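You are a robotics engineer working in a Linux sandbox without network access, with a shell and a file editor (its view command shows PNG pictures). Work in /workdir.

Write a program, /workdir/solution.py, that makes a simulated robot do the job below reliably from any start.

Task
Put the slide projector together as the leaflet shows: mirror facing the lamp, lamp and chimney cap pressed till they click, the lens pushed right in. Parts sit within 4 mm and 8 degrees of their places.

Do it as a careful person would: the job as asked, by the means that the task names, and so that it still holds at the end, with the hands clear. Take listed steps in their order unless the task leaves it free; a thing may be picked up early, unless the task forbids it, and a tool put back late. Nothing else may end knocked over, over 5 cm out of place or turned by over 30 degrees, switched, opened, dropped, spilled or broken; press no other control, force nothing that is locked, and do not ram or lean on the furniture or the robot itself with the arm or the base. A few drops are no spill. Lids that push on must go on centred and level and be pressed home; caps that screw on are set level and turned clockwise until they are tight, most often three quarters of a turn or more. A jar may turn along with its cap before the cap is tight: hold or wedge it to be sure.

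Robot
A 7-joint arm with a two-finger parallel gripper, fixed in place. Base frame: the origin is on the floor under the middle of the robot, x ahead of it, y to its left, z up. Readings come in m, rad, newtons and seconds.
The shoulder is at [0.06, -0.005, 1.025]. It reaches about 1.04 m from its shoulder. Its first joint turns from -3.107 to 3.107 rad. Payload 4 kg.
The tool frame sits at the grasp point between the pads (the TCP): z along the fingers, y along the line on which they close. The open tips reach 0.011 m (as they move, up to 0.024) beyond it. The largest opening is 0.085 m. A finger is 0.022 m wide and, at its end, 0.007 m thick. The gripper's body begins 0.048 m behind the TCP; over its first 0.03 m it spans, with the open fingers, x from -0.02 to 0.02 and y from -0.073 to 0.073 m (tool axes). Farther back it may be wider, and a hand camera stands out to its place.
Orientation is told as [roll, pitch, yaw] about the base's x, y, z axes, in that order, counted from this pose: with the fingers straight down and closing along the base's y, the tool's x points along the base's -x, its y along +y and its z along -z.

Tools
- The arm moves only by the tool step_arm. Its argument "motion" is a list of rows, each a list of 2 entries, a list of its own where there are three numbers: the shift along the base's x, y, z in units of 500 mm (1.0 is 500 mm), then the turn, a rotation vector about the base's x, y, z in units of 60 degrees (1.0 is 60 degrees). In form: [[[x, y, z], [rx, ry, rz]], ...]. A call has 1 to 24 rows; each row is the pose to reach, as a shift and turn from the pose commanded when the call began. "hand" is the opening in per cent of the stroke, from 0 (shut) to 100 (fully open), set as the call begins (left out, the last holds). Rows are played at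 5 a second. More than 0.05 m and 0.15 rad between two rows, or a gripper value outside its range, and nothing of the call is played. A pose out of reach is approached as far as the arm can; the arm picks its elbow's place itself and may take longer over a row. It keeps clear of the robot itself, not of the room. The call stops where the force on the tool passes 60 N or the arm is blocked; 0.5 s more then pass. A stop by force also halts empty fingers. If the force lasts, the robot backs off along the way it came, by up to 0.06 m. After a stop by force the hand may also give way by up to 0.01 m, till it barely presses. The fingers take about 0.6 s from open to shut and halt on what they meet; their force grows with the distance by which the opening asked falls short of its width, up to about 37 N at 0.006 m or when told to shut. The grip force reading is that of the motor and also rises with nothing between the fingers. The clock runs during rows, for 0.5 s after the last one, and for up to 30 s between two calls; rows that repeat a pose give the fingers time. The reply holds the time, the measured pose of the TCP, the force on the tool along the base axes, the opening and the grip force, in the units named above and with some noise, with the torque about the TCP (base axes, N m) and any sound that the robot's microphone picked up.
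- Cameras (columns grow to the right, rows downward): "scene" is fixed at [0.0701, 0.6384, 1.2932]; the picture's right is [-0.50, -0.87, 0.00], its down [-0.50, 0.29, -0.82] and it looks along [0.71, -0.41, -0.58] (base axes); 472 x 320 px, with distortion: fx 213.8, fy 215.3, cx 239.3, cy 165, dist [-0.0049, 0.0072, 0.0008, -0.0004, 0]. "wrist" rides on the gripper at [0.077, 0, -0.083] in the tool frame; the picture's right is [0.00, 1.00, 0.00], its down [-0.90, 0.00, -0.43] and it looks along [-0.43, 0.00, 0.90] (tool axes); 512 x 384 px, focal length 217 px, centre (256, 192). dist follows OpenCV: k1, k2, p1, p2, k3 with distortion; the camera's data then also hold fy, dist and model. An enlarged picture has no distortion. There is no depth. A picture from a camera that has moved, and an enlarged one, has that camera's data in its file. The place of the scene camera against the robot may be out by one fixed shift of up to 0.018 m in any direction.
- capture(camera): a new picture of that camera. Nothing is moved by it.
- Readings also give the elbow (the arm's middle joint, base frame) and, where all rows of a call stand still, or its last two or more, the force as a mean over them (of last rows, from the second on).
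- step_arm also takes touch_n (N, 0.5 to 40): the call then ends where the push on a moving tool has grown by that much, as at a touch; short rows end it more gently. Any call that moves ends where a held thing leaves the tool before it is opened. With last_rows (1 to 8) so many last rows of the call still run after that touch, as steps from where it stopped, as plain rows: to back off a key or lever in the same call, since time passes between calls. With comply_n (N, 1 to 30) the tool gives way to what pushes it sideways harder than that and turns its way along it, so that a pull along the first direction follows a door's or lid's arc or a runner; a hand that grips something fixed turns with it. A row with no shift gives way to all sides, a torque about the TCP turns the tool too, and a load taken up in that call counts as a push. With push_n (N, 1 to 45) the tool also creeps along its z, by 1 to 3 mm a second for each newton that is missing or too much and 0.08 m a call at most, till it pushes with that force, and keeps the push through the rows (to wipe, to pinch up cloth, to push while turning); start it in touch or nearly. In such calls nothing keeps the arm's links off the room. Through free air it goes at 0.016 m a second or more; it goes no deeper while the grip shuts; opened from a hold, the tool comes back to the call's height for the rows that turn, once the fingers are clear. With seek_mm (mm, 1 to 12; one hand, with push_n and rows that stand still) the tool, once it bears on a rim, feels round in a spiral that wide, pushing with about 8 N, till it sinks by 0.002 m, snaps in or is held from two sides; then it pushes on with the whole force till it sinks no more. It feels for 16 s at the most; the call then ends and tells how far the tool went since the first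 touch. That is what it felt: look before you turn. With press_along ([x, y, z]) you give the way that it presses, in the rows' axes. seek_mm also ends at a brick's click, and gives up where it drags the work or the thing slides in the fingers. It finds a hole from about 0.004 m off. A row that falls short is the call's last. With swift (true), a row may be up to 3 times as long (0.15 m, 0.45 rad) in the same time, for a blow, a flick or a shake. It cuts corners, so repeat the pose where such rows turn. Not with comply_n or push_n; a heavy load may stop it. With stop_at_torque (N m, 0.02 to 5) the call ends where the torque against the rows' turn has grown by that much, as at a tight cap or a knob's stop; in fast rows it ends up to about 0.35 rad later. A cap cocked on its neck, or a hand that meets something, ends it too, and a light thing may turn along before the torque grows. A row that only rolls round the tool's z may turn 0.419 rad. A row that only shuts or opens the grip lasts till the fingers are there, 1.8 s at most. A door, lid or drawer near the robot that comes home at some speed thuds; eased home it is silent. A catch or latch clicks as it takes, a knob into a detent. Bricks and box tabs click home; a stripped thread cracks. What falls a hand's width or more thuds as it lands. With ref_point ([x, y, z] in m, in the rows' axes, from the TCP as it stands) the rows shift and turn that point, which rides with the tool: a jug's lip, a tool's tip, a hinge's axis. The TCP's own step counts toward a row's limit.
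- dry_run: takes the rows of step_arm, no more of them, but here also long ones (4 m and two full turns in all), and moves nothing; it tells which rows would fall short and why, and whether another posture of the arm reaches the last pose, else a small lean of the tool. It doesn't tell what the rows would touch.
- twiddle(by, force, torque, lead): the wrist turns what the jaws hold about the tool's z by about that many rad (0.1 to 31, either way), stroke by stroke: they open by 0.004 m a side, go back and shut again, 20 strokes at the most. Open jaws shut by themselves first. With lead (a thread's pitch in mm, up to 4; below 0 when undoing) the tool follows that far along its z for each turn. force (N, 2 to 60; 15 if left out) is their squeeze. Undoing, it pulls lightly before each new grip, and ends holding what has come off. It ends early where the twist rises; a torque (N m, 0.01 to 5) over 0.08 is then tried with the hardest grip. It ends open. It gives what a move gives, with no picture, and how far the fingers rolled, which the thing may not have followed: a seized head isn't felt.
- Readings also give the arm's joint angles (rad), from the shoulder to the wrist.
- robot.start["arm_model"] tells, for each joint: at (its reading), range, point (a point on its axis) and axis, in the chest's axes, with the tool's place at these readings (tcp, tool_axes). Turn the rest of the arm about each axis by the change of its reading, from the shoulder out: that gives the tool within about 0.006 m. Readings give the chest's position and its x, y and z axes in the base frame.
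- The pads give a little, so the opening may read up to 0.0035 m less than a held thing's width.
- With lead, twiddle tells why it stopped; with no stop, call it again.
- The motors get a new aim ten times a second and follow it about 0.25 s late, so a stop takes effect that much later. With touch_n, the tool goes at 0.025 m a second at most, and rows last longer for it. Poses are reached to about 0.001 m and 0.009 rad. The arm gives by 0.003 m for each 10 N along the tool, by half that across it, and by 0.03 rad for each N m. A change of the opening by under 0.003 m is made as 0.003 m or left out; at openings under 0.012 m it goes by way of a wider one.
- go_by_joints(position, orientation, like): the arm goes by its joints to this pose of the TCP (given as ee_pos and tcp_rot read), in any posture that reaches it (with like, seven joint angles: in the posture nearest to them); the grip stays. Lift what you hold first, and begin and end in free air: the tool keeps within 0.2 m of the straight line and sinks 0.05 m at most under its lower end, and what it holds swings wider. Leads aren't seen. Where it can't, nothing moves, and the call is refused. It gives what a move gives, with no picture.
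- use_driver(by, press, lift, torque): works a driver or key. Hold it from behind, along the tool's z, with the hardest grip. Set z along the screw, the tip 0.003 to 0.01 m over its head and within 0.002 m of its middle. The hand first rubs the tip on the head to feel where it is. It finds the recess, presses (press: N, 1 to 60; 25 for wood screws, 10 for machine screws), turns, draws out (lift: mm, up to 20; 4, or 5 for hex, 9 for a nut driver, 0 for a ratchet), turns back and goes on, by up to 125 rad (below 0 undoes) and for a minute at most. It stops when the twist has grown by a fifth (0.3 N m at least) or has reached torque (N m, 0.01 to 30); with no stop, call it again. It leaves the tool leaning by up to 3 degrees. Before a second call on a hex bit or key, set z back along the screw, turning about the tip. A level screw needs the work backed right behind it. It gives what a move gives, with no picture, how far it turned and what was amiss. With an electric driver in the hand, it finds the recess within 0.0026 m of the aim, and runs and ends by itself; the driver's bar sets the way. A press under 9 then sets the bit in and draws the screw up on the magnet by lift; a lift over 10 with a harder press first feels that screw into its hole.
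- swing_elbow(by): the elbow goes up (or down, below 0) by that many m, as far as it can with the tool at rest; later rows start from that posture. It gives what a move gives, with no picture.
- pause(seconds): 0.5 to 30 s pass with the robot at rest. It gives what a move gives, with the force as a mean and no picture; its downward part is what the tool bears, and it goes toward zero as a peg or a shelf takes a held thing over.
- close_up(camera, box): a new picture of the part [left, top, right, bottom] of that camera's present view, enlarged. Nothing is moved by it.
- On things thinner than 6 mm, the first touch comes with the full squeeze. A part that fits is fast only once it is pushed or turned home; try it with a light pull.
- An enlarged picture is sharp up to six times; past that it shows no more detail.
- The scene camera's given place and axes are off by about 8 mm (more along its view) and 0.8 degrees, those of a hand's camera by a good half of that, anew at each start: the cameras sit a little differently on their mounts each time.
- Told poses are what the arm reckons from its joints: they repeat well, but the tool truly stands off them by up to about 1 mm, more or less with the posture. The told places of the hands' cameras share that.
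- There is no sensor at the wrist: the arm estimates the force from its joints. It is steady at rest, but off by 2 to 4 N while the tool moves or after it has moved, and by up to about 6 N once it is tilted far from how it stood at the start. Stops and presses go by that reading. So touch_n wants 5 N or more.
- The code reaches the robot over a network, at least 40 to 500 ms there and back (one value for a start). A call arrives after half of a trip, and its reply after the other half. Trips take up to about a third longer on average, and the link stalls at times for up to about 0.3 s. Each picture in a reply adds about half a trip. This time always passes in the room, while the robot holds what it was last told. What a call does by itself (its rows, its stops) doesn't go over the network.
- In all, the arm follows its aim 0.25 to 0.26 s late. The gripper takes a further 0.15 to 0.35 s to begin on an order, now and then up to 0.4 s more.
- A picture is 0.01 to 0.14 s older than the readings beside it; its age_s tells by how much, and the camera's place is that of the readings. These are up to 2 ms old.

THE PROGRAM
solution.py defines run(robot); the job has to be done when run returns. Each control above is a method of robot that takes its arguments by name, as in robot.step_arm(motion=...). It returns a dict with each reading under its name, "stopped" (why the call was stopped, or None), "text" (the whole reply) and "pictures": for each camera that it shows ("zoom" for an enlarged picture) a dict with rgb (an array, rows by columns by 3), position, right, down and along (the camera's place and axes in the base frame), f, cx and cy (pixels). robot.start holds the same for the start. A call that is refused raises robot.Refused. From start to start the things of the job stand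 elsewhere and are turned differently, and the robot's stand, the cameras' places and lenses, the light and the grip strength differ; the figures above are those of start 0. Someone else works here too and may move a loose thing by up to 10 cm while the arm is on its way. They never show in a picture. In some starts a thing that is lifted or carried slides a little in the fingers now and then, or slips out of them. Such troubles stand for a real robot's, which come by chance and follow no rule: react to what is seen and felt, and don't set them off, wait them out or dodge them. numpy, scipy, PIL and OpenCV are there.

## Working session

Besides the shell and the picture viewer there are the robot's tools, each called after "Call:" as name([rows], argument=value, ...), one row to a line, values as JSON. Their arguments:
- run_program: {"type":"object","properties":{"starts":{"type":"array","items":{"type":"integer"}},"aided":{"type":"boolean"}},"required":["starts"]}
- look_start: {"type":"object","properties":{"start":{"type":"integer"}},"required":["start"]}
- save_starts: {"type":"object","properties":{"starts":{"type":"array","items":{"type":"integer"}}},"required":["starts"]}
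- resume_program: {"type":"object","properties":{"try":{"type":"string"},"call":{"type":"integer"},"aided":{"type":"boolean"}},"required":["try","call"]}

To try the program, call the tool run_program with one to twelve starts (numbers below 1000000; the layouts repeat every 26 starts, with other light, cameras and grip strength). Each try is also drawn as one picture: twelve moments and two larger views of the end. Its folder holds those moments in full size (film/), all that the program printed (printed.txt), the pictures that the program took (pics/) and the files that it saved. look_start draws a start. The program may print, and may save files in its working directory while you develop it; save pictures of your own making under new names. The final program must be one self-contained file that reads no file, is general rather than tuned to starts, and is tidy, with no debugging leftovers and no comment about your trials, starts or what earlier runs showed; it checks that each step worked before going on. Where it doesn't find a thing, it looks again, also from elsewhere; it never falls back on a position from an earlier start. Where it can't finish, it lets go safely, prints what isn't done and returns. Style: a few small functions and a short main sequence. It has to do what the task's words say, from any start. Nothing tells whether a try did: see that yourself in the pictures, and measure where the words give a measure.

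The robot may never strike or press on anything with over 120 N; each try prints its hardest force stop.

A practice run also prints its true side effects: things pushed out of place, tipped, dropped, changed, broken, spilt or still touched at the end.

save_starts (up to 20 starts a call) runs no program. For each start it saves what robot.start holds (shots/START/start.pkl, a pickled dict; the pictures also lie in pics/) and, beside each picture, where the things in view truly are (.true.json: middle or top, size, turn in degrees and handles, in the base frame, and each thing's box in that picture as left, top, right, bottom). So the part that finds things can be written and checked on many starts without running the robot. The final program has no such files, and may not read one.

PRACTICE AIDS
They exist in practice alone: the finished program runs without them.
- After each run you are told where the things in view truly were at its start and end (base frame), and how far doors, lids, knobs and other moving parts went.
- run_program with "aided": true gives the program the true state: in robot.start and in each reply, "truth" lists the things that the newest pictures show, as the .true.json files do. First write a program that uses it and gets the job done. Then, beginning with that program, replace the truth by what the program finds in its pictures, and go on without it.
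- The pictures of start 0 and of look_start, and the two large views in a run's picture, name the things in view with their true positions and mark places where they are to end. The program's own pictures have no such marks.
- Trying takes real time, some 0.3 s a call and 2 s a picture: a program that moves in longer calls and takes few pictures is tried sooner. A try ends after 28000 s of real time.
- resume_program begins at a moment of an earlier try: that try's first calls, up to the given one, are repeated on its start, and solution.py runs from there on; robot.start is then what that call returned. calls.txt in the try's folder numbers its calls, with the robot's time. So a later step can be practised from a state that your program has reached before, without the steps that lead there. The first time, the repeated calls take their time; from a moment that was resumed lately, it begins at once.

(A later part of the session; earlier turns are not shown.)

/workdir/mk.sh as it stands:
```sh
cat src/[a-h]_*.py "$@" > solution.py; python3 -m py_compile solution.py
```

View /workdir/runs/057_start192/film.png

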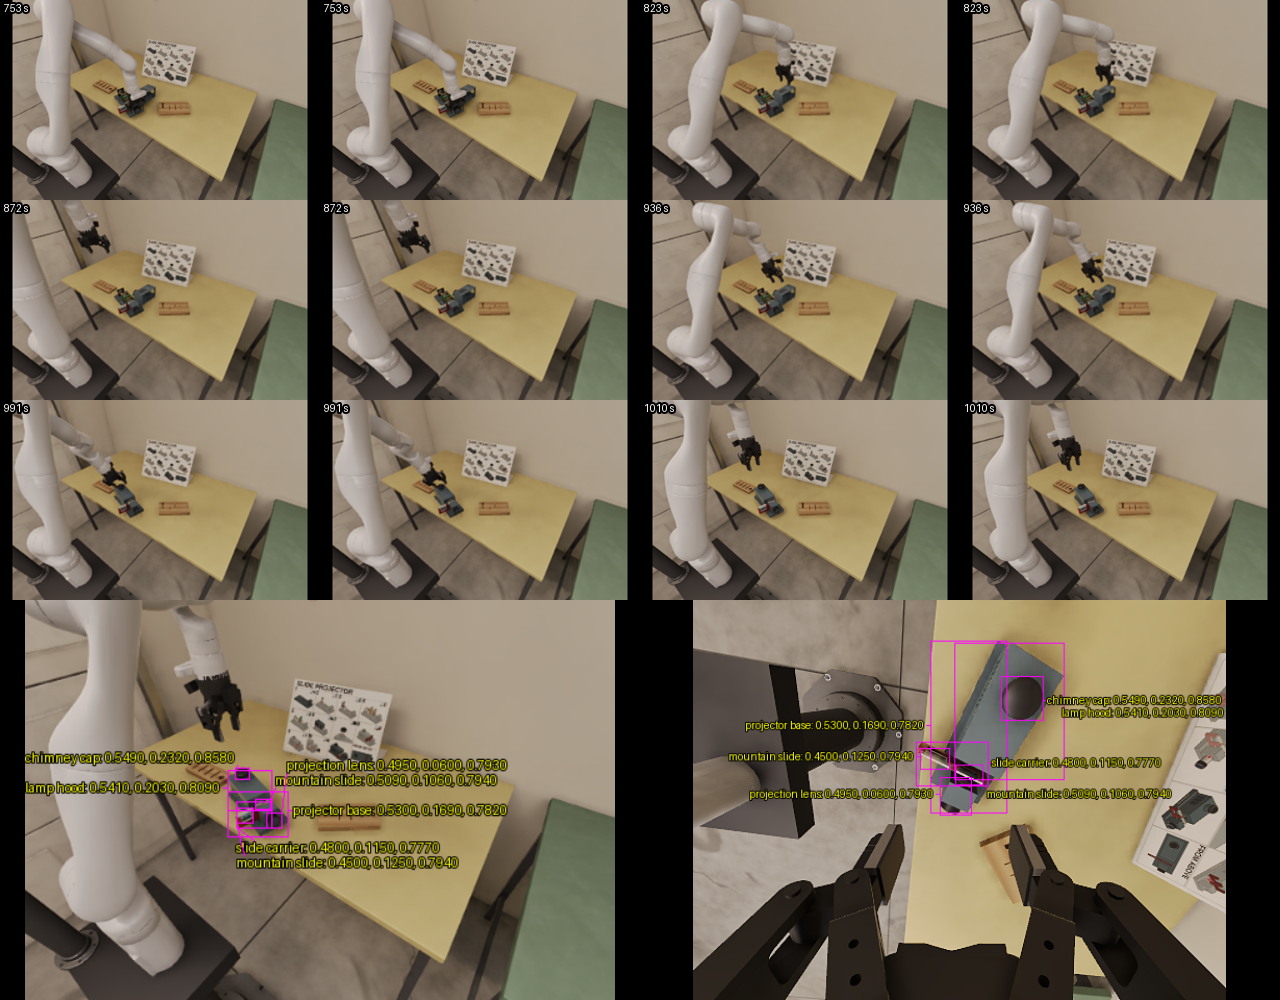

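```bash
cd /workdir && cat src/a_*.py src/b_*.py
```

```text
"""Assembles the slide projector, guided by the wrist camera.

Lengths are in mm, angles in rad, and poses are 4 x 4 matrices in the robot's base frame.
"""
from collections import namedtuple
from contextlib import suppress
from copy import copy
from dataclasses import dataclass, replace
from functools import lru_cache
from itertools import product
from types import SimpleNamespace

import cv2
import numpy as np
from numpy.linalg import inv, norm
from scipy.ndimage import map_coordinates
from scipy.spatial import ConvexHull
from scipy.spatial.transform import Rotation

X, Y, Z = np.eye(3)
DEG = np.pi / 180
RANDOM = np.random.default_rng(0)


class Trouble(Exception):
    """A step did not go as it should."""


# ---------------------------------------------------------------- geometry

def pose(shift=(0, 0, 0), turn=(0, 0, 0)):
    """The pose with this shift and this rotation (a rotation vector or a matrix)."""
    T = np.eye(4)
    T[:3, 3] = shift
    T[:3, :3] = Rotation.from_rotvec(turn).as_matrix() if np.ndim(turn) == 1 else turn
    return T


def turned(axis, degrees):
    return pose(turn=axis * degrees * DEG)


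def apply(T, points):
    return np.asarray(points) @ T[:3, :3].T + T[:3, 3]


def apply_all(poses, points):
    return np.asarray(points) @ poses[:, :3, :3].transpose(0, 2, 1) + poses[:, None, :3, 3]


def nudge(T, change):
    """T, shifted by change[:3] and turned about its own origin by change[3:]."""
    return pose(T[:3, 3] + change[:3], Rotation.from_rotvec(change[3:]).as_matrix() @ T[:3, :3])


def change(A, B):
    """The nudge that takes A to B."""
    return np.r_[B[:3, 3] - A[:3, 3], Rotation.from_matrix(B[:3, :3] @ A[:3, :3].T).as_rotvec()]


def spread(shift, degrees, frame=np.eye(4), lever=np.zeros(3)):
    """How far a pose may be out, along and about a frame's axes, as columns of nudges.

    The lever leads from the point about which it turns to its origin.
    """
    sizes, R = np.r_[np.broadcast_to(shift, 3), np.broadcast_to(degrees, 3) * DEG], frame[:3, :3]
    return np.block([[R, np.cross(R.T, lever).T], [0 * R, R]]) * sizes


def scatter(T, freedom, count):
    """T and so many poses round it."""
    nudges = np.vstack([np.zeros(6), RANDOM.normal(size=(count, 6)) @ freedom.T])
    poses = np.repeat(T[None], count + 1, 0)
    poses[:, :3, 3] += nudges[:, :3]
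    poses[:, :3, :3] = Rotation.from_rotvec(nudges[:, 3:]).as_matrix() @ T[:3, :3]
    return poses


def unit(v):
    return v / np.maximum(norm(v, axis=-1, keepdims=True), 1e-9)


def span(size, middle=0):
    return middle - size / 2, middle + size / 2


# The ranges of log(red / green), log(blue / green) and log(green), relative to the table top.
COLOURS = np.array([
    ((-0.05, 0.08), (-0.25, 0.12), (-0.5, 0.5)),
    ((-0.24, -0.08), (0.12, 0.45), (-1.4, -0.25)),
    ((-0.05, 0.2), (-0.1, 0.45), (-4, -0.9)),
    ((-0.08, 0.08), (0.16, 0.4), (-0.45, 1)),
    ((-0.08, 0.08), (0.12, 0.4), (-0.8, 1)),
    ((0.05, 0.6), (-1.5, -0.25), (-1.4, 0.5)),
    ((-1.5, -0.24), (-0.5, 0.1), (-1.5, 0.3)),
    ((0.45, 3), (-0.4, 0.5), (-2.5, 0)),
    ((0.11, 0.35), (-0.3, 0.15), (-1, 0.2)),
    ((-9, 9), (-9, 9), (-9, 9))])
BARE, SLATE, BLACK, WHITE, STEEL, GOLD, GREEN, RED, WOOD, ANY = range(len(COLOURS))

# A convex solid. Each row of its edges holds a point, the edge's direction there, the normals
# of the two faces that meet in it, and its kind: a box's edge, a rim, or a round side's contour.
Solid = namedtuple("Solid", "colour corners planes edges")
EDGE, RIM, CONTOUR = range(3)


def edge_rows(points, along, normal_a, normal_b, kind):
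    vectors = np.broadcast_arrays(points, along, normal_a, normal_b)
    return np.column_stack([*vectors, np.full(len(points), kind)])


def line(a, b, normal_a, normal_b, kind=RIM):
    a, b = np.array([a, b], float)
    length = norm(b - a)
    steps = np.linspace(0.8, length - 0.8, max(5, int(length / 2.5)))[:, None]
    return edge_rows(a + steps * unit(b - a), unit(b - a), normal_a, normal_b, kind)


def circle(count, phase=0):
    angles = (np.arange(count) + phase) * 2 * np.pi / count
    return np.column_stack([np.cos(angles), np.sin(angles), np.zeros(count)])


def box(colour, *limits):
    limits, axes, edges = np.sort(np.array(limits, float)), np.eye(3), []
    for k, a, b in product(range(3), (0, 1), (0, 1)):
        i, j = (k + 1) % 3, (k + 2) % 3
        ends = limits[i, a] * axes[i] + limits[j, b] * axes[j] + np.outer(limits[k], axes[k])
        edges.append(line(*ends, (2 * a - 1) * axes[i], (2 * b - 1) * axes[j], EDGE))
    planes = np.column_stack([np.vstack([axes, -axes]), np.r_[-limits[:, 1], limits[:, 0]]])
    return Solid(colour, np.array(list(product(*limits))), planes, np.vstack(edges))


def lathe(colour, *profile, x=0):
    """The solid that a profile of (radius, z) sweeps round an upright axis at this x."""
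    profile, out = np.array(profile, float), circle(48)
    slopes = unit(np.diff(profile, axis=0))
    normals = np.vstack([(0, -1), slopes[:, ::-1] * (1, -1), (0, 1)])

    def swept(v, ring=out):
        return v[0] * ring + v[1] * Z

    edges = [edge_rows(x * X + swept(p), np.cross(Z, out), swept(a), swept(b), RIM if a @ b < 0.64 else CONTOUR)
             for p, a, b in zip(profile, normals, normals[1:])]
    planes = [(0, 0, -1, profile[0, 1]), (0, 0, 1, -profile[-1, 1])]
    for p, q, slope, normal in zip(profile, profile[1:], slopes, normals[1:]):
        sides = [swept(normal, circle(48, phase)) for phase in (-0.5, 0.5)]
        for point in np.linspace(p, q, 2 * max(1, int(norm(q - p) / 2)) + 1)[1::2]:
            edges.append(edge_rows(x * X + swept(point), swept(slope), *sides, CONTOUR))
        facing, touching = swept(normal, circle(12)), x * X + swept(p, 0.966 * circle(12))
        planes.extend(np.column_stack([facing, -np.sum(facing * touching, 1)]))
    corners = np.vstack([x * X + swept(p) for p in profile])
    return Solid(colour, corners, np.array(planes), np.vstack(edges))


def slot(x, y, z):
    """The rim of an oblong opening in a top face."""
    corners = [(x[0], y[0], z), (x[1], y[0], z), (x[1], y[1], z), (x[0], y[1], z)]
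    return np.vstack([line(corners[i - 1], corners[i], Z, Z) for i in range(4)])


def bore(middle, radius, normal):
    """The rim of a round opening."""
    out = circle(48)[:, :2] @ [np.roll(normal, 1), np.cross(normal, np.roll(normal, 1))]
    return edge_rows(middle + radius * out, np.cross(normal, out), normal, normal, RIM)


def placed_edges(T, edges):
    vectors = (edges[:, 3:12].reshape(-1, 3) @ T[:3, :3].T).reshape(-1, 9)
    return np.column_stack([apply(T, edges[:, :3]), vectors, edges[:, 12]])


def placed(T, solid):
    return Solid(solid.colour, apply(T, solid.corners), solid.planes @ inv(T), placed_edges(T, solid.edges))


class Shape:
    """A body made of convex solids, with the edges that a camera can see on it."""

    def __init__(self, *solids, rims=()):
        self.solids, self.rims = solids, list(rims)
        self.corners = np.vstack([solid.corners for solid in solids])
        self.low, self.high = self.corners.min(0), self.corners.max(0)
        self.middle, self.size = (self.low + self.high) / 2, norm(self.high - self.low)
        edges = np.vstack([solid.edges for solid in solids] + list(rims))
        points, a, b, kind = edges[:, :3], edges[:, 6:9], edges[:, 9:12], edges[:, 12]
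        bare = np.min([self.distance(points + 0.2 * d) for d in (a + b, a - b, b - a)], 0) > 0
        self.edges = edges[bare | (kind != EDGE)]
        self.colours = np.array([solid.colour for solid in solids])[self.distances(self.edges[:, :3]).argmin(0)]
        self.cloud = self.edges[np.unique(self.edges[:, :3] // 6, axis=0, return_index=True)[1], :3]

    def distances(self, points):
        """How far the points lie outside each solid (below 0: inside)."""
        return np.array([(points @ solid.planes[:, :3].T + solid.planes[:, 3]).max(1) for solid in self.solids])

    def distance(self, points):
        return self.distances(points).min(0)

    def hides(self, eye, points):
        """Which of the points the body hides from the eye."""
        hidden, sight = np.zeros(len(points), bool), self.middle - eye
        near = norm(np.cross(unit(points - eye), sight), axis=1) < self.size / 2
        for solid in self.solids if near.any() else ():
            rate = (points - eye) @ solid.planes[:, :3].T + 1e-9
            crossing = -(solid.planes @ np.append(eye, 1) + 0.1) / rate
            enters = np.where(rate < 0, crossing, 0).max(1, initial=0)
            hidden |= enters < np.where(rate > 0, crossing, 1).min(1, initial=1)
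        return hidden


def solids_of(bodies):
    """The solids of several bodies, each a shape and its pose."""
    return [placed(T, solid) for shape, T in bodies for solid in shape.solids]


def joined(bodies):
    return Shape(*solids_of(bodies), rims=[placed_edges(T, rim) for shape, T in bodies for rim in shape.rims])


# ---------------------------------------------------------------- the kit and the gripper

TABLE = 740.0
DECK = 23.2  # the top of the projector's base


def plate(colour, sides=(-1, 1)):
    """A frame with a round glass that shows on these sides."""
    return Shape(box(colour, span(7.7), span(49.3), (0, 70.3)),
                 rims=[bore((side * 3.85, 0, 45.9), 20.1, side * X) for side in sides])


MIRROR, CONDENSER, FILTER = plate(BLACK, [1]), plate(GOLD), plate(GREEN)
BASE = Shape(
    box(SLATE, span(250), span(103.8), (2, DECK)),
    box(SLATE, (85.4, 124.7), span(51.2), (DECK, 83)),
    *[box(STEEL, (-112, 39), span(5.7, y), (DECK, 29)) for y in (-33.7, 33.7)],
    rims=[*[slot(span(8.9, x), span(50.9), DECK) for x in (-100, -30, -2, 26)],
          slot(span(13.1, 66), span(51.2), DECK), bore((-66, 0, DECK), 11.3, Z),
          bore((85.4, 0, 53.3), 16.7, -X), bore((124.7, 0, 53.3), 16.9, X)])
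HOOD = Shape(box(SLATE, span(158.3), span(79.7), (0, 69.3)),
             lathe(SLATE, (20.1, 69.3), (20.1, 89.4), x=-29.6),
             rims=[bore((-29.6, 0, 89.4), 17, Z), bore((79.2, 0, 29.8), 19.8, X)])
CARRIER = Shape(box(RED, span(11.9), span(50, 31), (0, 16)),
                box(RED, span(11.9), span(125.2), (16, 28.6)),
                *[box(RED, span(11.9), y, (28.6, 57.4)) for y in ((-62.6, -50.1), span(24), (50.1, 62.6))])
LAMP = Shape(lathe(STEEL, (9.5, 0), (11, 1.5), (11, 20)),
             lathe(WHITE, (11.3, 20), (12.5, 23), (12.5, 60)),
             lathe(BLACK, (12.5, 60), (11.8, 65.5), (4.9, 71)))
CAP = Shape(lathe(BLACK, (16, 0), (16, 7.5)), lathe(BLACK, (23.9, 7.5), (23.9, 18.4), (16, 23)))
LENS = Shape(lathe(STEEL, (14.2, 0), (16, 2), (16, 38.2)), lathe(BLACK, (19.7, 38.2), (19.7, 57.3)))
SLIDE = Shape(box(WHITE, span(3), span(50.2), (0, 50)))
OPTICS_BLOCK = Shape(box(WOOD, span(199.2), span(79.7), (0, 19.6)), rims=[bore((77.8, 0, 19.6), 11.4, Z)])
SLIDE_BLOCK = Shape(box(WOOD, span(199.9), span(110.1), (0, 19.4)))
LEAFLET = Shape(placed(turned(Y, 26.5), box(WHITE, (0, 3), span(421), (0, 297))))
LEAFLET_ROOM = placed(turned(Y, 26.5), box(ANY, (-8, 12), span(450), (-5, 310)))

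DOWN = pose(turn=np.diag([-1.0, 1.0, -1.0]))  # the tool with its fingers straight down
FULL_OPENING = 85.3


def tip_depth(opening):
    """How far the fingertips reach beyond the TCP."""
    return np.sqrt(57.5 ** 2 - (opening / 2 - 5.7) ** 2) - 33


def pad_marks():
    """The pale sides of the two open pads, by which the camera finds its place on the hand."""
    tip, half = tip_depth(FULL_OPENING), FULL_OPENING / 2
    sides = [box(ANY, (10.9, 11), (k * (half + 1.45), k * (half + 6.6)), (tip - 36.9, tip - 3)) for k in (-1, 1)]
    return Shape(*sides, rims=[line((-10.8, y, tip - 36), (-10.8, y, tip - 3), X, X) for y in (-half, half)])


@lru_cache(maxsize=None)
def gripper(opening):
    """The fingers and the palm, in the tool frame."""
    tip, half = tip_depth(opening), opening / 2
    fingers = [(11, 0, 7, 0, 37.5), (11, 7, 13, 7, 38), (13.5, 2, 20, 38, 45), (13.5, 2, 33, 45, 60)]
    solids = [box(BLACK, span(2 * x), (side * (half + y0), side * (half + y1)), (tip - z0, tip - z1))
              for x, y0, y1, z0, z1 in fingers for side in (-1, 1)]
    splay = np.arcsin((half - 5.7) / 57.5)
    bars = [(12.7, -78, splay, box(BLACK, span(39), span(14), (0, 64))),
            (half + 26, tip - 50, splay - 0.58, box(BLACK, span(27), span(13), (0, -45)))]
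    links = [placed(pose((0, side * y, z), -side * angle * X), bar) for y, z, angle, bar in bars for side in (-1, 1)]
    return Shape(*solids, *links, box(BLACK, span(39), span(150), (-48, -90)))


@lru_cache(maxsize=None)
def hand(opening):
    """The gripper, and the wrist and the camera with room to spare, in the tool frame."""
    return Shape(*gripper(opening).solids,
                 lathe(BLACK, (53, -370), (51, -125), (46, -84)),
                 box(BLACK, (-62, -37), span(44), (-72, -140)),
                 box(BLACK, (40, 75), span(30), (-100, -135)),
                 box(BLACK, (40, 96), span(100), (-128, -200)),
                 placed(pose((77, 0, -83)) @ turned(Y, -25.5), box(BLACK, span(40), span(40), (3, -44))))
```

```bash
cd /workdir && cat src/c_*.py
```

```text
# ---------------------------------------------------------------- seeing

def picture_pose(picture):
    axes = np.column_stack([picture[key] for key in ("right", "down", "along")])
    return pose(np.array(picture["position"]) * 1000, Rotation.from_matrix(axes).as_matrix())


def plainness(slope):
    """How surely a change of brightness per pixel is an edge, from 0 to 1."""
    return np.clip((slope - 0.012) / 0.04, 0, 1)


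class Camera:
    """The wrist camera: its told and its true place on the tool, and how it shows the table."""

    def __init__(self, picture, tool):
        self.told = self.mount = inv(tool) @ picture_pose(picture)
        self.table_rgb = None

    def balance(self, pictures):
        """Takes the table top's colour from pictures in which it fills much of the view."""
        rgb = np.vstack([picture["rgb"].reshape(-1, 3) for picture in pictures]) + 8.0
        self.table_rgb = np.median(rgb[(rgb[:, 2] < 0.78 * rgb[:, 1]) & (rgb[:, 1] > 60)], 0)


class View:
    """One picture of the wrist camera."""

    def __init__(self, camera, picture):
        self.camera, self.tool = camera, picture_pose(picture) @ inv(camera.told)
        self.focus, self.centre = picture["f"], np.array([picture["cx"], picture["cy"]])
        self.image = cv2.GaussianBlur(np.float32((picture["rgb"] + 8.0) / camera.table_rgb), (0, 0), 0.7)
        self.size = np.array(self.image.shape[1::-1])
        self.clear = np.pad(np.ones(self.size[::-1] - 8, np.uint8), 4)
        self.colours, self.grain = self.colour_map(), self.edge_map()

    def colour_map(self):
        """For each of COLOURS, how well each pixel fits it."""
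        red, green, blue = np.log(self.image).transpose(2, 0, 1)
        seen = np.dstack([red - green, blue - green, green])
        outside = [(seen - seen.clip(*np.transpose(r))) / (0.03, 0.05, 0.15) for r in COLOURS]
        fits = np.exp(-np.sum(np.square(outside), -1), dtype=np.float32)
        fits[SLATE:ANY] *= 1 - fits[BARE]
        return fits

    def edge_map(self):
        """For each pixel, a vector as long as its edge is plain, at twice the angle of its normal."""
        down, right = np.gradient(np.sqrt(self.image), axis=(0, 1))
        doubled = np.sum((right + 1j * down) ** 2, -1)
        doubled *= plainness(abs(doubled) ** 0.5) / (abs(doubled) + 1e-9)
        return np.dstack([doubled.real, doubled.imag])

    def cover(self, solids):
        """The pixels on and just round these solids."""
        covered = np.zeros_like(self.clear)
        for solid in solids:
            cv2.fillConvexPoly(covered, cv2.convexHull(np.int32(self.project(solid.corners).clip(-5000, 5000))), 1)
        return cv2.dilate(covered, np.ones((5, 5), np.uint8))

    def without(self, solids):
        """The same view with these solids blanked out."""
        view = copy(self)
        view.clear = self.clear & (1 - self.cover(solids))
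        return view

    def against(self, solids, colours):
        """The same view for seeking these colours: solids that have them are blanked out, others count as bare."""
        alike = {ANY, *colours, *((WHITE, STEEL) if {WHITE, STEEL} & colours else ())}
        view = self.without([solid for solid in solids if solid.colour in alike])
        view.colours = self.colours.copy()
        view.colours[BARE] = np.where(self.cover(solids), 1 - self.colours[list(colours)].max(0), self.colours[BARE])
        return view

    def ground(self):
        """The points of the table's plane that the pixels show."""
        eye, axes = self.pose[:3, 3], self.pose[:3, :3]
        spots = np.dstack(np.meshgrid(*map(np.arange, self.size))) - self.centre
        rays = spots @ axes[:, :2].T + self.focus * axes[:, 2]
        return eye + rays * (TABLE - eye[2]) / np.minimum(rays[..., 2:], -1)

    def seen_from(self, tool):
        """The same view, as if it had been taken with the tool at this pose."""
        view = copy(self)
        view.tool = tool
        return view

    @property
    def pose(self):
        return self.tool @ self.camera.mount

    def project(self, points):
        local = apply(inv(self.pose), points)
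        return self.centre + self.focus * local[..., :2] / np.maximum(local[..., 2:], 5)

    def pixels(self, points):
        """The rows and columns at which the points lie."""
        spots = self.project(points).clip(0, self.size - 1).astype(int)
        return spots[..., 1], spots[..., 0]

    def scale(self, points):
        """Pixels per mm at about the points' distance."""
        return self.focus / max(apply(inv(self.pose), points)[:, 2].mean(), 50)


def likeness(views, colour, points, doubt=0.01):
    """How much the points have this colour, in the views that show them."""
    clear = np.array([view.clear[view.pixels(points)] for view in views])
    alike = np.array([view.colours[colour][view.pixels(points)] for view in views])
    return np.sum(clear * alike, 0) / (clear.sum(0) + doubt)


@lru_cache(maxsize=16)
def probes(shape):
    """Points on the shape's skin and points just outside its edges, as edge rows with a colour."""
    skin, halo = [], []
    for solid in shape.solids:
        middle, size = solid.corners.mean(0), np.ptp(solid.corners, axis=0)
        count = int(np.sqrt(size @ np.roll(size, 1)))
        rays = RANDOM.dirichlet(np.full(len(solid.corners), 2 / len(solid.corners)), count) @ solid.corners - middle
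        rate = rays @ solid.planes[:, :3].T / -(solid.planes @ np.append(middle, 1))
        normals = solid.planes[rate.argmax(1), :3]
        skin.append(edge_rows(middle + rays / rate.max(1)[:, None], normals, normals, normals, solid.colour))
        edges = solid.edges[RANDOM.choice(len(solid.edges), count * (1 + 3 * (len(solid.corners) > 8)))]
        outside = edges[:, :3] + 7 * unit(edges[:, 6:9] + edges[:, 9:12])
        halo.append(np.column_stack([outside, edges[:, 3:12], np.full(len(edges), BARE)]))
    skin, halo, hull = np.vstack(skin), np.vstack(halo), ConvexHull(shape.corners).equations
    outside = (halo[:, :3] @ hull[:, :3].T + hull[:, 3]).max(1) > 4
    return skin[shape.distance(skin[:, :3] + skin[:, 6:9]) > 0], halo[outside]


def resemblance(views, shape, poses, every=1):
    """For each pose, how well the pictures show the shape's colours there and the table round it."""
    skin, halo = (rows[::every] for rows in probes(shape))
    rows, is_skin = np.vstack([skin, halo]), np.arange(len(skin) + len(halo)) < len(skin)
    points = apply_all(poses, rows[:, :3])
    seen, alike = np.zeros((2, len(poses), len(rows)))
    for view in views:
        eye = np.einsum("nij,ni->nj", poses[:, :3, :3], view.pose[:3, 3] - poses[:, :3, 3])
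        a, b = (unit(eye - shape.middle) @ rows[:, k:k + 3].T for k in (6, 9))
        pixels = view.pixels(points)
        weight = np.where(is_skin, a.clip(0), a * b < 0) * view.clear[pixels]
        seen += weight
        alike += weight * view.colours[(rows[:, 12].astype(int), *pixels)]
    inner, outer = (alike[:, k].sum(1) / (seen[:, k].sum(1) + 0.04 * k.sum()) for k in (is_skin, ~is_skin))
    return inner * (0.1 + 0.9 * outer)


def visible_edges(view, shape, T, others):
    """The shape's edge points in sight, in the base frame, their normals in the picture and their colours."""
    edges, eye = shape.edges, view.pose[:3, 3]
    sight = unit(apply(inv(T), eye) - edges[:, :3])
    a, b = np.sum(sight * edges[:, 6:9], 1), np.sum(sight * edges[:, 9:12], 1)
    seen = np.flatnonzero(np.where(edges[:, 12] == CONTOUR, a * b < 0, np.maximum(a, b) > 0.15))
    seen = seen[view.clear[view.pixels(apply(T, edges[seen, :3]))] > 0]
    for body, B in [(shape, T), *others]:
        seen = seen[~body.hides(apply(inv(B), eye), apply(inv(B) @ T, edges[seen, :3]))]
    points = apply(T, edges[seen, :3])
    along = view.project(apply(T, edges[seen, :3] + 0.1 * edges[seen, 3:6])) - view.project(points)
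    return points, unit(along)[:, ::-1] * (1, -1), shape.colours[seen]


def visibility(view, shape, T, others):
    """How many edge points in sight fix the shape's place, in the direction in which they are fewest."""
    across = visible_edges(view, shape, T, others)[1]
    return np.linalg.eigvalsh(across.T @ across)[0]


def alignment(views, shape, poses, others, blur):
    """For each of these neighbouring poses, how well the shape's edges lie on the pictures'."""
    score = np.zeros(len(poses))
    for view in views:
        points, across, _ = visible_edges(view, shape, poses[0], others)
        if len(points):
            every = len(points) * len(views) // 400 + 1
            grain = cv2.GaussianBlur(view.grain, (0, 0), blur * view.scale(points))
            pixels = view.pixels(apply_all(poses @ inv(poses[0]), points[::every]))
            a, b = across[::every].T
            score += every * np.einsum("npk,kp->n", grain[pixels], [a * a - b * b, 2 * a * b])
    return score


def nearest_edges(view, spots, across, colours, reach):
    """How many pixels across from each spot the picture has an edge of that colour, and how plain it is."""
    steps = np.arange(-np.ceil(reach) - 3, np.ceil(reach) + 3.5, 0.5)
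    columns, rows = (spots[:, None] + steps[:, None] * across[:, None] - 0.5).transpose(2, 0, 1)
    values = np.sqrt([map_coordinates(view.image[..., k], [rows, columns], order=1, mode="nearest") for k in range(3)])
    alike = map_coordinates(view.colours, [colours[:, None] + 0 * rows, rows, columns], order=1, mode="nearest")
    alike = 0.7 + 0.3 * np.maximum(alike[:, :-10], alike[:, 10:])
    slope = norm(values[..., 5:-3] - values[..., 3:-5], axis=0)
    before, here, after, steps = slope[:, :-2], slope[:, 1:-1], slope[:, 2:], steps[5:-5]
    merit = ((here >= after) & (here > before)) * alike * np.sqrt(here) * np.exp(-(steps / reach) ** 2)
    best = np.arange(len(spots)), merit.argmax(1)
    between = 0.25 * (before - after)[best] / np.minimum((before - 2 * here + after)[best], -1e-9)
    return steps[best[1]] + between.clip(-0.25, 0.25), (merit[best] > 0) * alike[best] * plainness(here[best])


def evidence(view, shape, T, reach, others=()):
    """Compares the shape's edges at T with the picture's, up to reach mm away.

    Gives the normal equations (6 x 7) for a nudge of T, and each edge point's agreement.
    """
    points, across, colours = visible_edges(view, shape, T, others)
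    if len(points) < 4:
        return np.zeros((6, 7)), np.zeros(0)
    local, scale = apply(inv(view.pose), points), view.scale(points)
    reach = max(reach, 1.5 / scale)
    miss, plain = nearest_edges(view, view.project(points), across, colours, reach * scale)
    slope = np.column_stack([across, -np.sum(across * local[:, :2], 1) / local[:, 2]])
    slope = slope * view.focus / scale / local[:, 2:] @ view.pose[:3, :3].T
    rows = np.column_stack([slope, np.cross(points - T[:3, 3], slope), miss / scale])
    agreement = plain / (1 + (miss / scale / (0.5 * reach)) ** 2) ** 2
    return rows[:, :6].T * agreement @ rows / reach ** 2, agreement


class Fit(namedtuple("Fit", "pose support count")):
    """A pose found for a shape, and how many of how many edge points agree with the pictures."""

    @property
    def agreement(self):
        return self.support / (self.count + 5)


def snap(views, shape, T, expected, freedom, others):
    """Moves the shape from T onto the nearest edges."""
    stiffness = inv(freedom @ freedom.T)
    for reach in (1.6, 1.2, 1, 0.8, 0.8):
        equations, agreement = zip(*[evidence(view, shape, T, reach, others) for view in views])
        total = sum(equations) + np.column_stack([stiffness, stiffness @ change(T, expected)])
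        T = nudge(T, np.linalg.solve(total[:, :6], total[:, 6]))
    agreement = np.concatenate(agreement)
    return Fit(T, agreement.sum(), len(agreement))


def best_few(poses, scores, shape, count, apart):
    """The best poses, no two of which put the shape within so many mm of each other."""
    corners = apply_all(poses, list(product(*zip(shape.low, shape.high))))
    left = np.argsort(-scores)
    while len(left) and count:
        yield poses[left[0]]
        left, count = left[norm(corners[left] - corners[left[0]], axis=-1).max(1) > apart], count - 1


def fit(views, shape, expected, freedom, others=(), tries=4, widths=(1,)):
    """The pose at which the shape's edges agree best, sought over so many times its freedom."""
    found = [snap(views, shape, expected, expected, freedom, others)]
    for width in widths:
        poses = scatter(expected, width * freedom, 1500)
        for T in best_few(poses, alignment(views, shape, poses, others, 1.2), shape, tries, 4):
            near = scatter(T, 0.3 * width * freedom, 300)
            T = near[alignment(views, shape, near, others, 0.6).argmax()]
            found.append(snap(views, shape, T, expected, width * freedom, others))

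    def worth(one):
        distance = norm(inv(freedom) @ change(expected, one.pose))
        return (one.support - 0.2 * one.count) / (found[0].count + 20) - 0.06 * np.log1p(distance ** 2 / 4)

    return max(found, key=worth)


def flips(shape, T):
    """T, and the three other poses in which the shape fills the same box."""
    middle = pose(shape.middle)
    return [T] + [T @ middle @ turned(axis, 180) @ inv(middle) for axis in (X, Y, Z)]


def merit(views, shape, seen):
    """How surely the pictures show the shape where it was fitted, by its edges and its colours."""
    return seen.support / (seen.count + 25) * resemblance(views, shape, seen.pose[None])[0] ** 0.5


def search(views, shape, guesses, freedom, others):
    """Fits of the shape near the likeliest guesses, some of them far apart, first by colour, then by edges."""
    parts = np.array_split(guesses, len(guesses) // 4000 + 1)
    guesses = guesses[np.argsort(-np.concatenate([resemblance(views, shape, part, 7) for part in parts]))[:1500]]
    scores = resemblance(views, shape, guesses)
    for T in [*best_few(guesses, scores, shape, 8, 25), *best_few(guesses, scores, shape, 3, 1.2 * shape.size)]:
        for size in (2, 1.3, 0.9, 0.6, 0.4):
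            near = scatter(T, freedom * size, 100)
            T = near[resemblance(views, shape, near).argmax()]
        yield fit(views, shape, T, freedom, others, 1)


def find_pads(view):
    """Sets the camera's place on the tool from a picture of the open pads."""
    pads = fit([view], pad_marks(), view.tool, spread(5, 0.2), tries=12)
    if pads.agreement < 0.5:
        raise Trouble("the camera does not show the pads")
    view.camera.mount = inv(pads.pose) @ view.pose


def calibrate(pad_view, views, T):
    """Refines the camera's place on the tool together with the base's pose T, which it gives."""
    camera, pads = pad_view.camera, pad_marks()
    sizes = np.r_[5, 5, 0.2, np.array([0.02, 0.02, 3]) * DEG, 5, 5, 5, np.full(3, 0.5 * DEG)]
    for doubt in (5, 2, 1, 0.3):
        total = np.column_stack([np.diag(sizes ** -2), np.zeros(12)])
        total[2, 12] = (TABLE - T[2, 3]) * total[2, 2]
        for view, shape, at in [(pad_view, pads, pad_view.tool), *[(view, BASE, T) for view in views]]:
            seen = fit([view], shape, at, spread(doubt if shape is BASE else 0.7, doubt / 5)).pose
            weight = evidence(view, shape, seen, 0.8)[0][:, :6]
            weight = weight @ inv(np.eye(6) + spread(0.3, 0.05) ** 2 @ weight)
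            by_camera = spread(1, 1 / DEG, view.tool, at[:3, 3] - view.pose[:3, 3])
            effect = np.hstack([np.eye(6) * (shape is BASE), -by_camera])
            total += effect.T @ weight @ np.column_stack([effect, change(at, seen)])
        step = np.linalg.solve(total[:, :12], total[:, 12])
        T, camera.mount = nudge(T, step[:6]), nudge(camera.mount, step[6:])
    return T
```

```bash
cd /workdir && cat src/d_*.py src/e_*.py
```

```text
# ---------------------------------------------------------------- moving the arm

SHOULDER, UPPER_ARM, FOREARM, HAND = np.array([60, 0, 1025.0]), 420.8, 314.3, 309.5


def joints(T):
    """The elbow's and the three wrist angles for these tool poses, with the elbow up."""
    wrist = T[..., :3, 3] - HAND * T[..., :3, 2] - SHOULDER
    bend = (norm(wrist, axis=-1) ** 2 - UPPER_ARM ** 2 - FOREARM ** 2) / (2 * UPPER_ARM * FOREARM)
    elbow = np.arccos(np.clip(bend, -1, 1))
    drop = np.arctan2(UPPER_ARM * np.sin(elbow), FOREARM + UPPER_ARM * np.cos(elbow))[..., None]
    side = unit(np.cross(Z, wrist))
    fore = np.cos(drop) * unit(wrist) + np.sin(drop) * np.cross(side, unit(wrist))
    M = np.stack([np.cross(side, fore), side, fore], -2) @ T[..., :3, :3]
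    return (elbow, np.arctan2(M[..., 1, 2], M[..., 0, 2]), np.arccos(np.clip(M[..., 2, 2], -1, 1)),
            np.arctan2(M[..., 2, 1], M[..., 2, 0]))


def slack(T):
    """How far (rad) the arm stays from the limits of its reach; below 0 it is out of reach."""
    elbow, roll, pitch, spin = joints(T)
    return np.min([elbow - 0.3, 2.4 - elbow, 2.4 - abs(roll), pitch - 0.3, 1.95 - pitch, 3 - abs(spin)], 0)


def azimuth(point):
    """The direction from the shoulder to the point, in degrees."""
    return np.arctan2(point[1] - SHOULDER[1], point[0] - SHOULDER[0]) / DEG


def twist(A, B):
    """The angle between two poses, each as it is seen from the shoulder."""
    return norm(change(*(turned(Z, -azimuth(T[:3, 3])) @ T for T in (A, B)))[3:])


def facing(point, lean, yaw):
    """The tool at this point, leant away from the robot and turned about its z, in degrees."""
    return pose(point) @ turned(Z, azimuth(point)) @ turned(Y, -lean) @ turned(Z, yaw) @ DOWN


def lean_and_yaw(T):
    """The tool's lean from straight down (a rotation vector), and its yaw before leaning."""
    axis = np.cross(-Z, T[:3, 2])
    lean = unit(axis) * np.arctan2(norm(axis), -T[2, 2])
    upright = pose(turn=-lean) @ T @ DOWN
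    return lean, np.arctan2(upright[1, 0], upright[0, 0])


def glide(A, B, stride):
    """The poses that lead from A to B, turning the way round that the last joint allows."""
    (lean_a, yaw_a), (lean_b, yaw_b) = lean_and_yaw(A), lean_and_yaw(B)
    shift = B[:3, 3] - A[:3, 3]

    def poses(turn):
        count = max(norm(shift), 280 * (norm(lean_b - lean_a) + abs(turn))) / stride
        return np.array([pose(A[:3, 3] + t * shift, lean_a + t * (lean_b - lean_a))
                         @ pose(turn=(yaw_a + t * turn) * Z) @ DOWN
                         for t in np.linspace(0, 1, int(count) + 2)])

    turn = (yaw_b - yaw_a + np.pi) % (2 * np.pi) - np.pi
    spins = joints(poses(turn))[3]
    return poses(turn + spins[-1] - np.unwrap(spins)[-1])[1:]


def path(poses, stride):
    return np.concatenate([glide(A, B, stride) for A, B in zip(poses, poses[1:])])


class Arm:
    """The robot, in mm and pose matrices."""

    def __init__(self, robot):
        self.robot, self.clicks = robot, 0
        self.note(robot.start)

    def note(self, reply, aim=None):
        """Notes a reply. The aim is kept where the tool stands on it as nearly as it can."""
        self.reply, self.width = reply, reply["grip_width"] * 1000
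        self.clicks += "snap" in str(reply.get("heard"))
        turn = Rotation.from_euler("xyz", reply["tcp_rot"]).as_matrix()
        self.pose = pose(np.array(reply["ee_pos"]) * 1000, turn) @ DOWN
        limit = np.repeat([0.6, 0.005], 3)
        self.aim = self.pose if aim is None else nudge(self.pose, np.clip(change(self.pose, aim), -limit, limit))

    def play(self, poses, **options):
        """Plays one call's rows; tells whether it ran to its end."""
        rows = [change(self.aim, T) for T in poses]
        motion = [[list(row[:3] / 500), list(row[3:] / (60 * DEG))] for row in rows]
        self.note(self.robot.step_arm(motion=motion, **options), poses[-1])
        if "out of reach" in self.reply["text"]:
            raise Trouble("a pose was out of reach")
        return not self.reply["stopped"]

    def reach(self, *goals, stride=40, **options):
        """Goes through the goals in straight lines; tells whether it got there unstopped."""
        rows = [*path([self.aim, *goals], stride), goals[-1]]
        return all(self.play(part, **options) for part in np.array_split(rows, (len(rows) + 19) // 20))

    def move(self, *goals, **options):
        if not self.reach(*goals, **options):
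            raise Trouble(f"the arm stopped: {self.reply['stopped']}")

    def grip(self, opening):
        self.play([self.aim] * 2, hand=float(np.clip(opening / FULL_OPENING * 100, 0, 100)))

    def push(self, direction, force, rows=8, **options):
        self.play([self.aim] * rows, push_n=force, press_along=list(direction), **options)

    def press(self, direction, most, done):
        """Pushes harder and harder till done() or up to this force, and eases off again."""
        force = 0
        while force < most and not done():
            force = min(force + 10, most)
            self.push(direction, force)
        if force > 10:
            self.push(direction, 6, rows=5)

    def ease(self, axis):
        """Gives way to what pushes the tool across this axis."""
        across = np.cross(axis, np.cross(self.reply["contact_force"], axis))
        if norm(across) > 5:
            self.push(-unit(across), 1)

    def swing_to(self, T):
        """Goes to a pose high over the table by the joints, into the posture with the elbow up."""
        elbow, roll, pitch, spin = map(float, joints(T))
        like = [azimuth(T[:3, 3] - HAND * T[:3, 2]) * DEG, 0.3, 0, elbow, roll, pitch, spin]
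        orientation = Rotation.from_matrix((T @ DOWN)[:3, :3]).as_euler("xyz")
        self.note(self.robot.go_by_joints(position=list(T[:3, 3] / 1000), orientation=list(orientation), like=like))

    @property
    def bent_back(self):
        """Whether the wrist has bent through its straight position, which the planning does not expect."""
        return self.reply["joint angles"][5] < 0

    def raise_elbow(self):
        """Brings the elbow back up if it has sunk to one side."""
        side = unit(np.cross(Z, self.pose[:3, 3] - HAND * self.pose[:3, 2] - SHOULDER))
        if abs(side @ (np.array(self.reply["elbow"]) * 1000 - SHOULDER)) > 70:
            self.note(self.robot.swing_elbow(by=0.2), self.aim)


# ---------------------------------------------------------------- what goes where

# The fingers close to this width round a point of the part, their tips so far past it. They close across
# the part's z or, with a roll of 90 degrees, along it. The cost tells against the grip.
Grip = namedtuple("Grip", "point width bite yaws cost roll", defaults=[0, 0])
WEAK = 2  # the cost of a grip that takes a part to a stopover, and home only if nothing else will

ROUND, ACROSS, FACES = tuple(range(0, 360, 15)), (0, 180), (90, 270)
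UPRIGHT, LYING = [np.eye(4)], [turned(Y, 90)]
ANY_SIDE = [turned(Y, angle) for angle in (0, 90, 180, 270)] + [turned(X, 90), turned(X, -90)]


@dataclass(eq=False)
class Seat:
    """A place for a part, and how deep and towards where it is open, in its holder's frame."""
    holder: object
    place: np.ndarray
    depth: float = 0
    mouth: tuple = (0, 0, 1)
    fall: float = 0  # the last stretch, which the part goes by itself

    @property
    def pose(self):
        return self.holder.pose @ self.place

    @property
    def out(self):
        return self.holder.pose[:3, :3] @ self.mouth

    @property
    def release(self):
        """The seat at the height at which the fingers let go."""
        return replace(self, place=pose(self.fall * Z) @ self.place, depth=self.depth - self.fall)

    def turns(self, angles):
        """The same seat with the part turned about its own z by each of these angles."""
        return [replace(self, place=self.place @ turned(Z, angle)) for angle in angles]


@dataclass(eq=False)
class Thing:
    """A thing in the room. Its place is kept in its holder's frame; without a holder, it is where it was lost."""
    name: str
    shape: Shape = None
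    home: Seat = None
    packing: Seat = None
    grips: tuple = ()
    crown: tuple = None  # where it is pressed, if it goes in from above
    force: float = 0  # the hardest push that it gets
    twins: tuple = (0,)  # the turns about its z that leave it as it was
    tipped: tuple = ()  # how it may end up in its home, if it is held far from its foot
    laden: tuple = ()  # its grips while another part sits on it, if they differ
    stands: tuple = ()  # the turns in which it may be stood on the table, though not steadily
    clicks: bool = False
    clicked: bool = False
    holder: object = None
    place: np.ndarray = None
    level: bool = True  # whether it stands or lies flat
    scope: float = 130  # how far from its last place it is sought first

    @property
    def pose(self):
        return self.holder.pose @ self.place if self.holder else self.place

    @property
    def body(self):
        return self.shape, self.pose

    @property
    def middle(self):
        return apply(self.pose, self.shape.middle)

    @property
    def carriers(self):
        """The thing itself, its holder, and so on down to the table or the arm."""
        return [self] + (self.holder.carriers if isinstance(self.holder, Thing) else [self.holder])

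    @property
    def nearest_home(self):
        return min(self.home.turns(self.twins), key=lambda seat: norm(seat.pose - self.pose))

    @property
    def misfit(self):
        """How far the part is from its home: across its seat and out of it (mm), and in degrees."""
        offset = inv(self.nearest_home.pose) @ self.pose
        shift = apply(offset, self.shape.middle) - self.shape.middle
        angle = np.arccos(min(offset[2, 2], 1)) if self.twins == ROUND else norm(change(np.eye(4), offset)[3:])
        return norm(shift[:2]), shift[2], angle / DEG

    @property
    def sittings(self):
        """The likely poses of a part that has been put in: right home, as proud as it seems, or tipped."""
        home, proud = self.nearest_home.pose, self.misfit[1]
        return [home, *[home @ pose(proud * Z)] * int(proud > 1.5), *[home @ T for T in self.tipped]]

    @property
    def at_home(self):
        """Whether the part has its foot in its home, straight or not."""
        foot = (inv(self.home.pose) @ self.pose)[:3, 3]
        return norm(foot[:2]) < 9 and abs(foot[2]) < self.home.depth - 2 and self.misfit[2] < 20

    @property
    def entered(self):
        """Whether the part stands straight in its home, however deep."""
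        if self.holder is not self.home.holder:
            return False
        across, out, angle = self.misfit
        return self.clicked or (across < 3 and out > -8 and angle < 6)

    @property
    def seated(self):
        return self.entered and (self.clicked if self.clicks else self.misfit[1] < 2.5)

    @property
    def settled(self):
        """Whether it lies as steadily as it can, and not upside down."""
        return self.level and steady(self.shape, self.pose) and self.pose[2, 2] > -0.5

    @property
    def lost(self):
        return not self.holder and self.place is not None

    @property
    def fallen(self):
        """Whether it is a part that has been lost, and may lie in any way."""
        return bool(self.home) and self.lost

    @property
    def in_place(self):
        return not self.home or self.entered

    @property
    def out(self):
        """The direction in which the part comes out of where it is."""
        return self.home.out if self.holder is self.home.holder else Z

    def settle(self, T, holder=None):
        self.holder = holder or self.holder
        self.place = inv(self.holder.pose) @ T

    def lose(self):
        self.place, self.holder, self.scope = self.pose, None, Thing.scope

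    def astray(self, how):
        """The trouble to raise when the thing is not as was thought. A part will then be sought anew."""
        if self.home:
            self.lose()
        return Trouble(f"the {self.name} {how}")


def kit():
    """The things that stay where they are, and the parts in the leaflet's order."""
    base, leaflet = Thing("base", BASE), Thing("leaflet", LEAFLET)
    slides, optics = Thing("slide block", SLIDE_BLOCK), Thing("optics block", OPTICS_BLOCK)

    def optic(name, shape, x, packed_x, twins=(0, 180)):
        grips = (Grip((0, 0, 54), 49.3, 9, ACROSS), Grip((0, 0, 63), 7.7, 12, FACES, 0.5),
                 *[Grip((0, 0, z), 49.3, 8, ACROSS, cost) for z, cost in ((63, 0.4), (38, 0.5), (12, 0.7))],
                 Grip((0, 0, 35), 70.3, 8, ACROSS, WEAK, 90))
        return Thing(name, shape, Seat(base, pose((x, 0, 8)), 16), Seat(optics, pose((packed_x, 0, 4)), 16),
                     grips, (0, 0, 70.3), 30, twins)

    def slide(name, y, packed_x, fall):
        grips = (Grip((0, 0, 42), 3, 15, FACES), *[Grip((0, 0, z), 50, 8, ACROSS, WEAK) for z in (42, 25)],
                 Grip((0, 0, 25), 50, 8, ACROSS, WEAK, 90))
        return Thing(name, SLIDE, Seat(carrier, pose((0, y, 21.6)), 36, fall=fall),
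                     Seat(slides, pose((packed_x, 0, 4)), 16), grips, (0, 0, 50), 10, (0, 180))

    def hood_grips(z, chimney):
        return (Grip((0, 0, 58), 79.7, 14, ACROSS), Grip((-29.6, 0, z), chimney, 8, FACES, 0.5),
                Grip((-29.6, 0, z), chimney, 8, ROUND, WEAK))

    lamp = Thing("lamp", LAMP, Seat(base, pose((-66, 0, 8.5)), 15), None,
                 (Grip((0, 0, 48), 25, 10, ROUND),), (0, 0, 71), 45, ROUND, clicks=True)
    hood = Thing("hood", HOOD, Seat(base, pose((-36.5, 0, 24)), 6), None, hood_grips(80, 40), (8, 0, 69.3), 20,
                 laden=hood_grips(95, 48))
    cap = Thing("chimney cap", CAP, Seat(hood, pose((-29.6, 0, 82.5)), 8), None,
                (Grip((0, 0, 13), 48, 8, ROUND),), (0, 0, 23), 45, ROUND, clicks=True)
    carrier = Thing("slide carrier", CARRIER, Seat(base, pose((66, -31, 8)), 16), Seat(slides, pose((-75, -11, 4)), 16),
                    (Grip((0, -31, 32), 12, 12, FACES), Grip((0, -8, 54), 12, 5, FACES, 0.9),
                     Grip((0, -8, 36.7), 41.4, 10, ACROSS, WEAK, 90)), (0, 31, 28.6), 30,
                    tipped=(pose((0, -31, 32)) @ turned(X, 12) @ pose((0, 31, -32)),), stands=(turned(X, -90),))
    lens = Thing("lens", LENS, Seat(base, pose((85.2, 0, 53.5)) @ turned(Y, 90), 39, (1, 0, 0)),
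                 Seat(slides, pose((37, 0, 40.5)) @ turned(Y, 90), 10),
                 (Grip((0, 0, 52), 39.5, 16, ROUND), Grip((0, 0, 59), 39.5, 16, ROUND, 0.15)), None, 10, ROUND)
    parts = [lamp, optic("mirror", MIRROR, -100, -34, (0,)), optic("rear condenser", CONDENSER, -30, -72),
             optic("front condenser", CONDENSER, 26, 4), optic("heat filter", FILTER, -2, 42), hood, cap,
             carrier, slide("first slide", 31, -29.7, 19), slide("second slide", -31, 8.3, 10), lens]
    return [base, leaflet, slides, optics], parts
```

```bash
cd /workdir && cat src/g_*.py
```

```text
# ---------------------------------------------------------------- planning grips and ways

# A way to hold a part: the tool's pose in the part's frame, and the width between the pads.
Hold = namedtuple("Hold", "tool width cost")
Move = namedtuple("Move", "hold seat cost")


def raised(T, height):
    return pose(height * Z) @ T


def clearance(bodies, obstacles):
    """The least distance from the bodies to the obstacles and the table, as far as it matters."""
    gaps = [apply(A, shape.corners)[:, 2].min() - TABLE for shape, A in bodies]
    for (shape, A), (other, B) in product(bodies, obstacles):
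        points = apply(inv(B) @ A, shape.cloud)
        near = np.all((points > other.low - 40) & (points < other.high + 40), 1)
        if near.any():
            gap = min(other.distance(points[near]).min(), shape.distance(apply(inv(A) @ B, other.cloud)).min())
            gaps.append(gap - 12 * (other is LEAFLET))
    return min(gaps)


@lru_cache(maxsize=None)
def holds(grips, firm=True):
    """Every way to use these grips: turned, tilted, less deep or, unless firm, with a corner of the pads."""
    found = []
    for point, width, bite, yaws, cost, roll in grips:
        bites = [(0, share * bite) for share in (1, 0.7, 0.5, 0.3)]
        bites += [(side * (11 - depth), depth) for side in (-1, 1) for depth in (2, 0.4) if not firm]
        for yaw, tilt, (offset, depth) in product(yaws, range(-135, 136, 15), bites):
            frame = pose(point) @ turned(X, roll) @ turned(Z, yaw) @ DOWN @ turned(Y, tilt)
            tool = frame @ pose((offset, 0, depth - tip_depth(width)))
            found.append(Hold(tool, width, cost + 0.05 * (bite - depth + abs(offset))))
    return found


def strain(tools):
    """How awkward these tool poses are: leaning, the camera low, the arm near its limits."""
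    room = np.minimum(slack(tools), slack(raised(tools, 45)))
    slope, lean = abs(tools[..., 2, 1]), np.arccos(np.clip(-tools[..., 2, 2], -1, 1))
    cost = lean ** 2 + 2 * slope ** 2 + np.maximum(-tools[..., 2, 0], 0) + 2 * np.maximum(0.4 - room, 0)
    return np.where((room > 0.05) & (slope < 0.6) & (lean < 1.5), cost, np.inf)


def approach(tool):
    """The way, as nearly up as can be, by which the open fingers leave what is between them."""
    return unit(Z - tool[:3, 1] * tool[2, 1])


def openings(width):
    """The openings to try round this width, the widest first. The jaws would overshoot a small one."""
    return [np.clip(width + extra, 16, FULL_OPENING) for extra in (14, 8, 4)]


def opening(tool, width, obstacles):
    """The widest opening with which the hand can come to this pose and leave it, or None."""
    if clearance([(hand(round(width)), tool)], []) > 0.8:
        for wide in openings(width):
            shape = hand(int(np.ceil(wide)))
            if all(clearance([(shape, pose(gap * approach(tool)) @ tool)], obstacles) > 1.4 for gap in (0, 20, 45)):
                return wide
    return None


def way_out(shape, T, hold, out, obstacles):
    """How far a held part has to go from T in this direction to be in the clear, or None."""
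    for gap in range(12, 130, 6):
        at = pose(gap * out) @ T
        if slack(at @ hold.tool) < 0.03 or clearance([(hand(round(hold.width)), at @ hold.tool)], obstacles) < 1.4:
            break
        if gap > 20 and clearance([(shape, at)], obstacles) > 7:
            return gap
    return None


def choose(shape, options, start, seats, obstacles, whim):
    """The easiest move, if any, by which one of the holds takes a part from its start to one of the seats.

    The start is None if the part is held already. The first seat is preferred. Whim adds
    chance to the choice, so that a step that failed is tried in another way.
    """
    def fits(hold, at):
        return (opening(at.pose @ hold.tool, hold.width, obstacles + [(shape, at.pose)])
                and way_out(shape, at.pose, hold, at.out, obstacles))

    tools, liftable = np.array([hold.tool for hold in options]), {}
    costs = strain(np.array([seat.pose for seat in seats]) @ tools[:, None]) + 0.8 * (np.arange(len(seats)) > 0)
    costs += np.array([hold.cost + RANDOM.uniform(0, whim) for hold in options])[:, None]
    if start is not None:
        costs += strain(start.pose @ tools)[:, None]
    for i, j in zip(*np.unravel_index(np.argsort(costs, None)[:np.isfinite(costs).sum()], costs.shape)):
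        if i not in liftable:
            liftable[i] = start is None or fits(options[i], start)
        if liftable[i] and fits(options[i], seats[j]):
            return Move(options[i], seats[j], costs[i, j])
    return None


def carried(load, T):
    return [(shape, T @ place) for shape, place in load]


def passable(poses, load, obstacles, margin):
    """Whether the arm can take the load through the poses, this far off things, or less just over the ends."""
    steps = path(poses, 12)
    limits = [clearance(carried(load, T), obstacles) - 1 + 0.3 * norm((steps - T)[:, :2, 3], axis=1)
              for T in (poses[0], poses[-1])]
    return (slack(steps).min() > min(0.02, slack(poses[0]) - 0.02)
            and all(clearance(carried(load, T), obstacles) > min(margin, *near) for T, *near in zip(steps, *limits)))


def above(T, load, obstacles, extra=0):
    """A pose over T, drawn in or leant as the reach demands, from which the load passes over everything."""
    top = max(apply(B, shape.corners)[:, 2].max() for shape, B in obstacles if shape is not LEAFLET)
    (lean, yaw), outward = lean_and_yaw(T), turned(Z, azimuth(T[:3, 3]))[:3, 0]
    changes = product((0, 20, 50, 100, 200), (0, 5, 10, 20), (0, 0.2, 0.5, 1))
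    for pull, tip, ease in sorted(changes, key=lambda sizes: np.dot(sizes, (1, 3, 100))):
        over = pose(T[:3, 3] - pull * outward, (1 - ease) * lean + tip * DEG * np.cross(outward, Z))
        over = over @ pose(turn=yaw * Z) @ DOWN
        lowest = min(apply(A, shape.corners)[:, 2].min() for shape, A in carried(load, over))
        over = raised(over, max(top + 20 + extra - lowest, 0))
        if (slack(over) > 0.1 and clearance(carried(load, over), obstacles) > 15
                and passable([T, over], load, obstacles, 8)):
            return over
    raise Trouble("there is no room over the work")


def drawn_in(T, share):
    """T, brought near to the robot, with this share of its lean."""
    lean, yaw = lean_and_yaw(T)
    place = SHOULDER + (450 + 130 * share * norm(lean)) * turned(Z, azimuth(T[:3, 3]))[:3, 0]
    return pose((*place[:2], T[2, 3] + 20), share * lean) @ pose(turn=yaw * Z) @ DOWN


def route(start, goal, load, obstacles):
    """The poses by which the load gets from start to goal without touching anything, tilted as little as may be."""
    sideways = norm((goal - start)[:2, 3])
    hemmed_in = sideways > 15 and min(clearance(carried(load, T), obstacles) for T in (start, goal)) < 8
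    if not hemmed_in and passable([start, goal], load, obstacles, 8 if sideways < 90 else 25):
        return [goal]
    for extras, share in product([(0, 30), (70, 130)], (None, 1, 0)):
        for extra in extras:
            first, last = (above(T, load, obstacles, extra) for T in (start, goal))
            vias = [first, last] if share is None else [first, drawn_in(first, share), drawn_in(last, share), last]
            if passable(vias, load, obstacles, 15):
                return [*vias, goal]
    raise Trouble("there is no clear way")
```

```bash
cd /workdir && sh mk.sh && wc solution.py && grep -n -i -E 'truth|pickle|open\(|log\(' solution.py; python3 -m pyflakes solution.py 2>&1 | head; cp solution.py final_v1.py
```

```text
 1777 10613 85525 solution.py
87:# The ranges of log(red / green), log(blue / green) and log(green), relative to the table top.
336:        red, green, blue = np.log(self.image).transpose(2, 0, 1)
python3.13: No module named pyflakes
```

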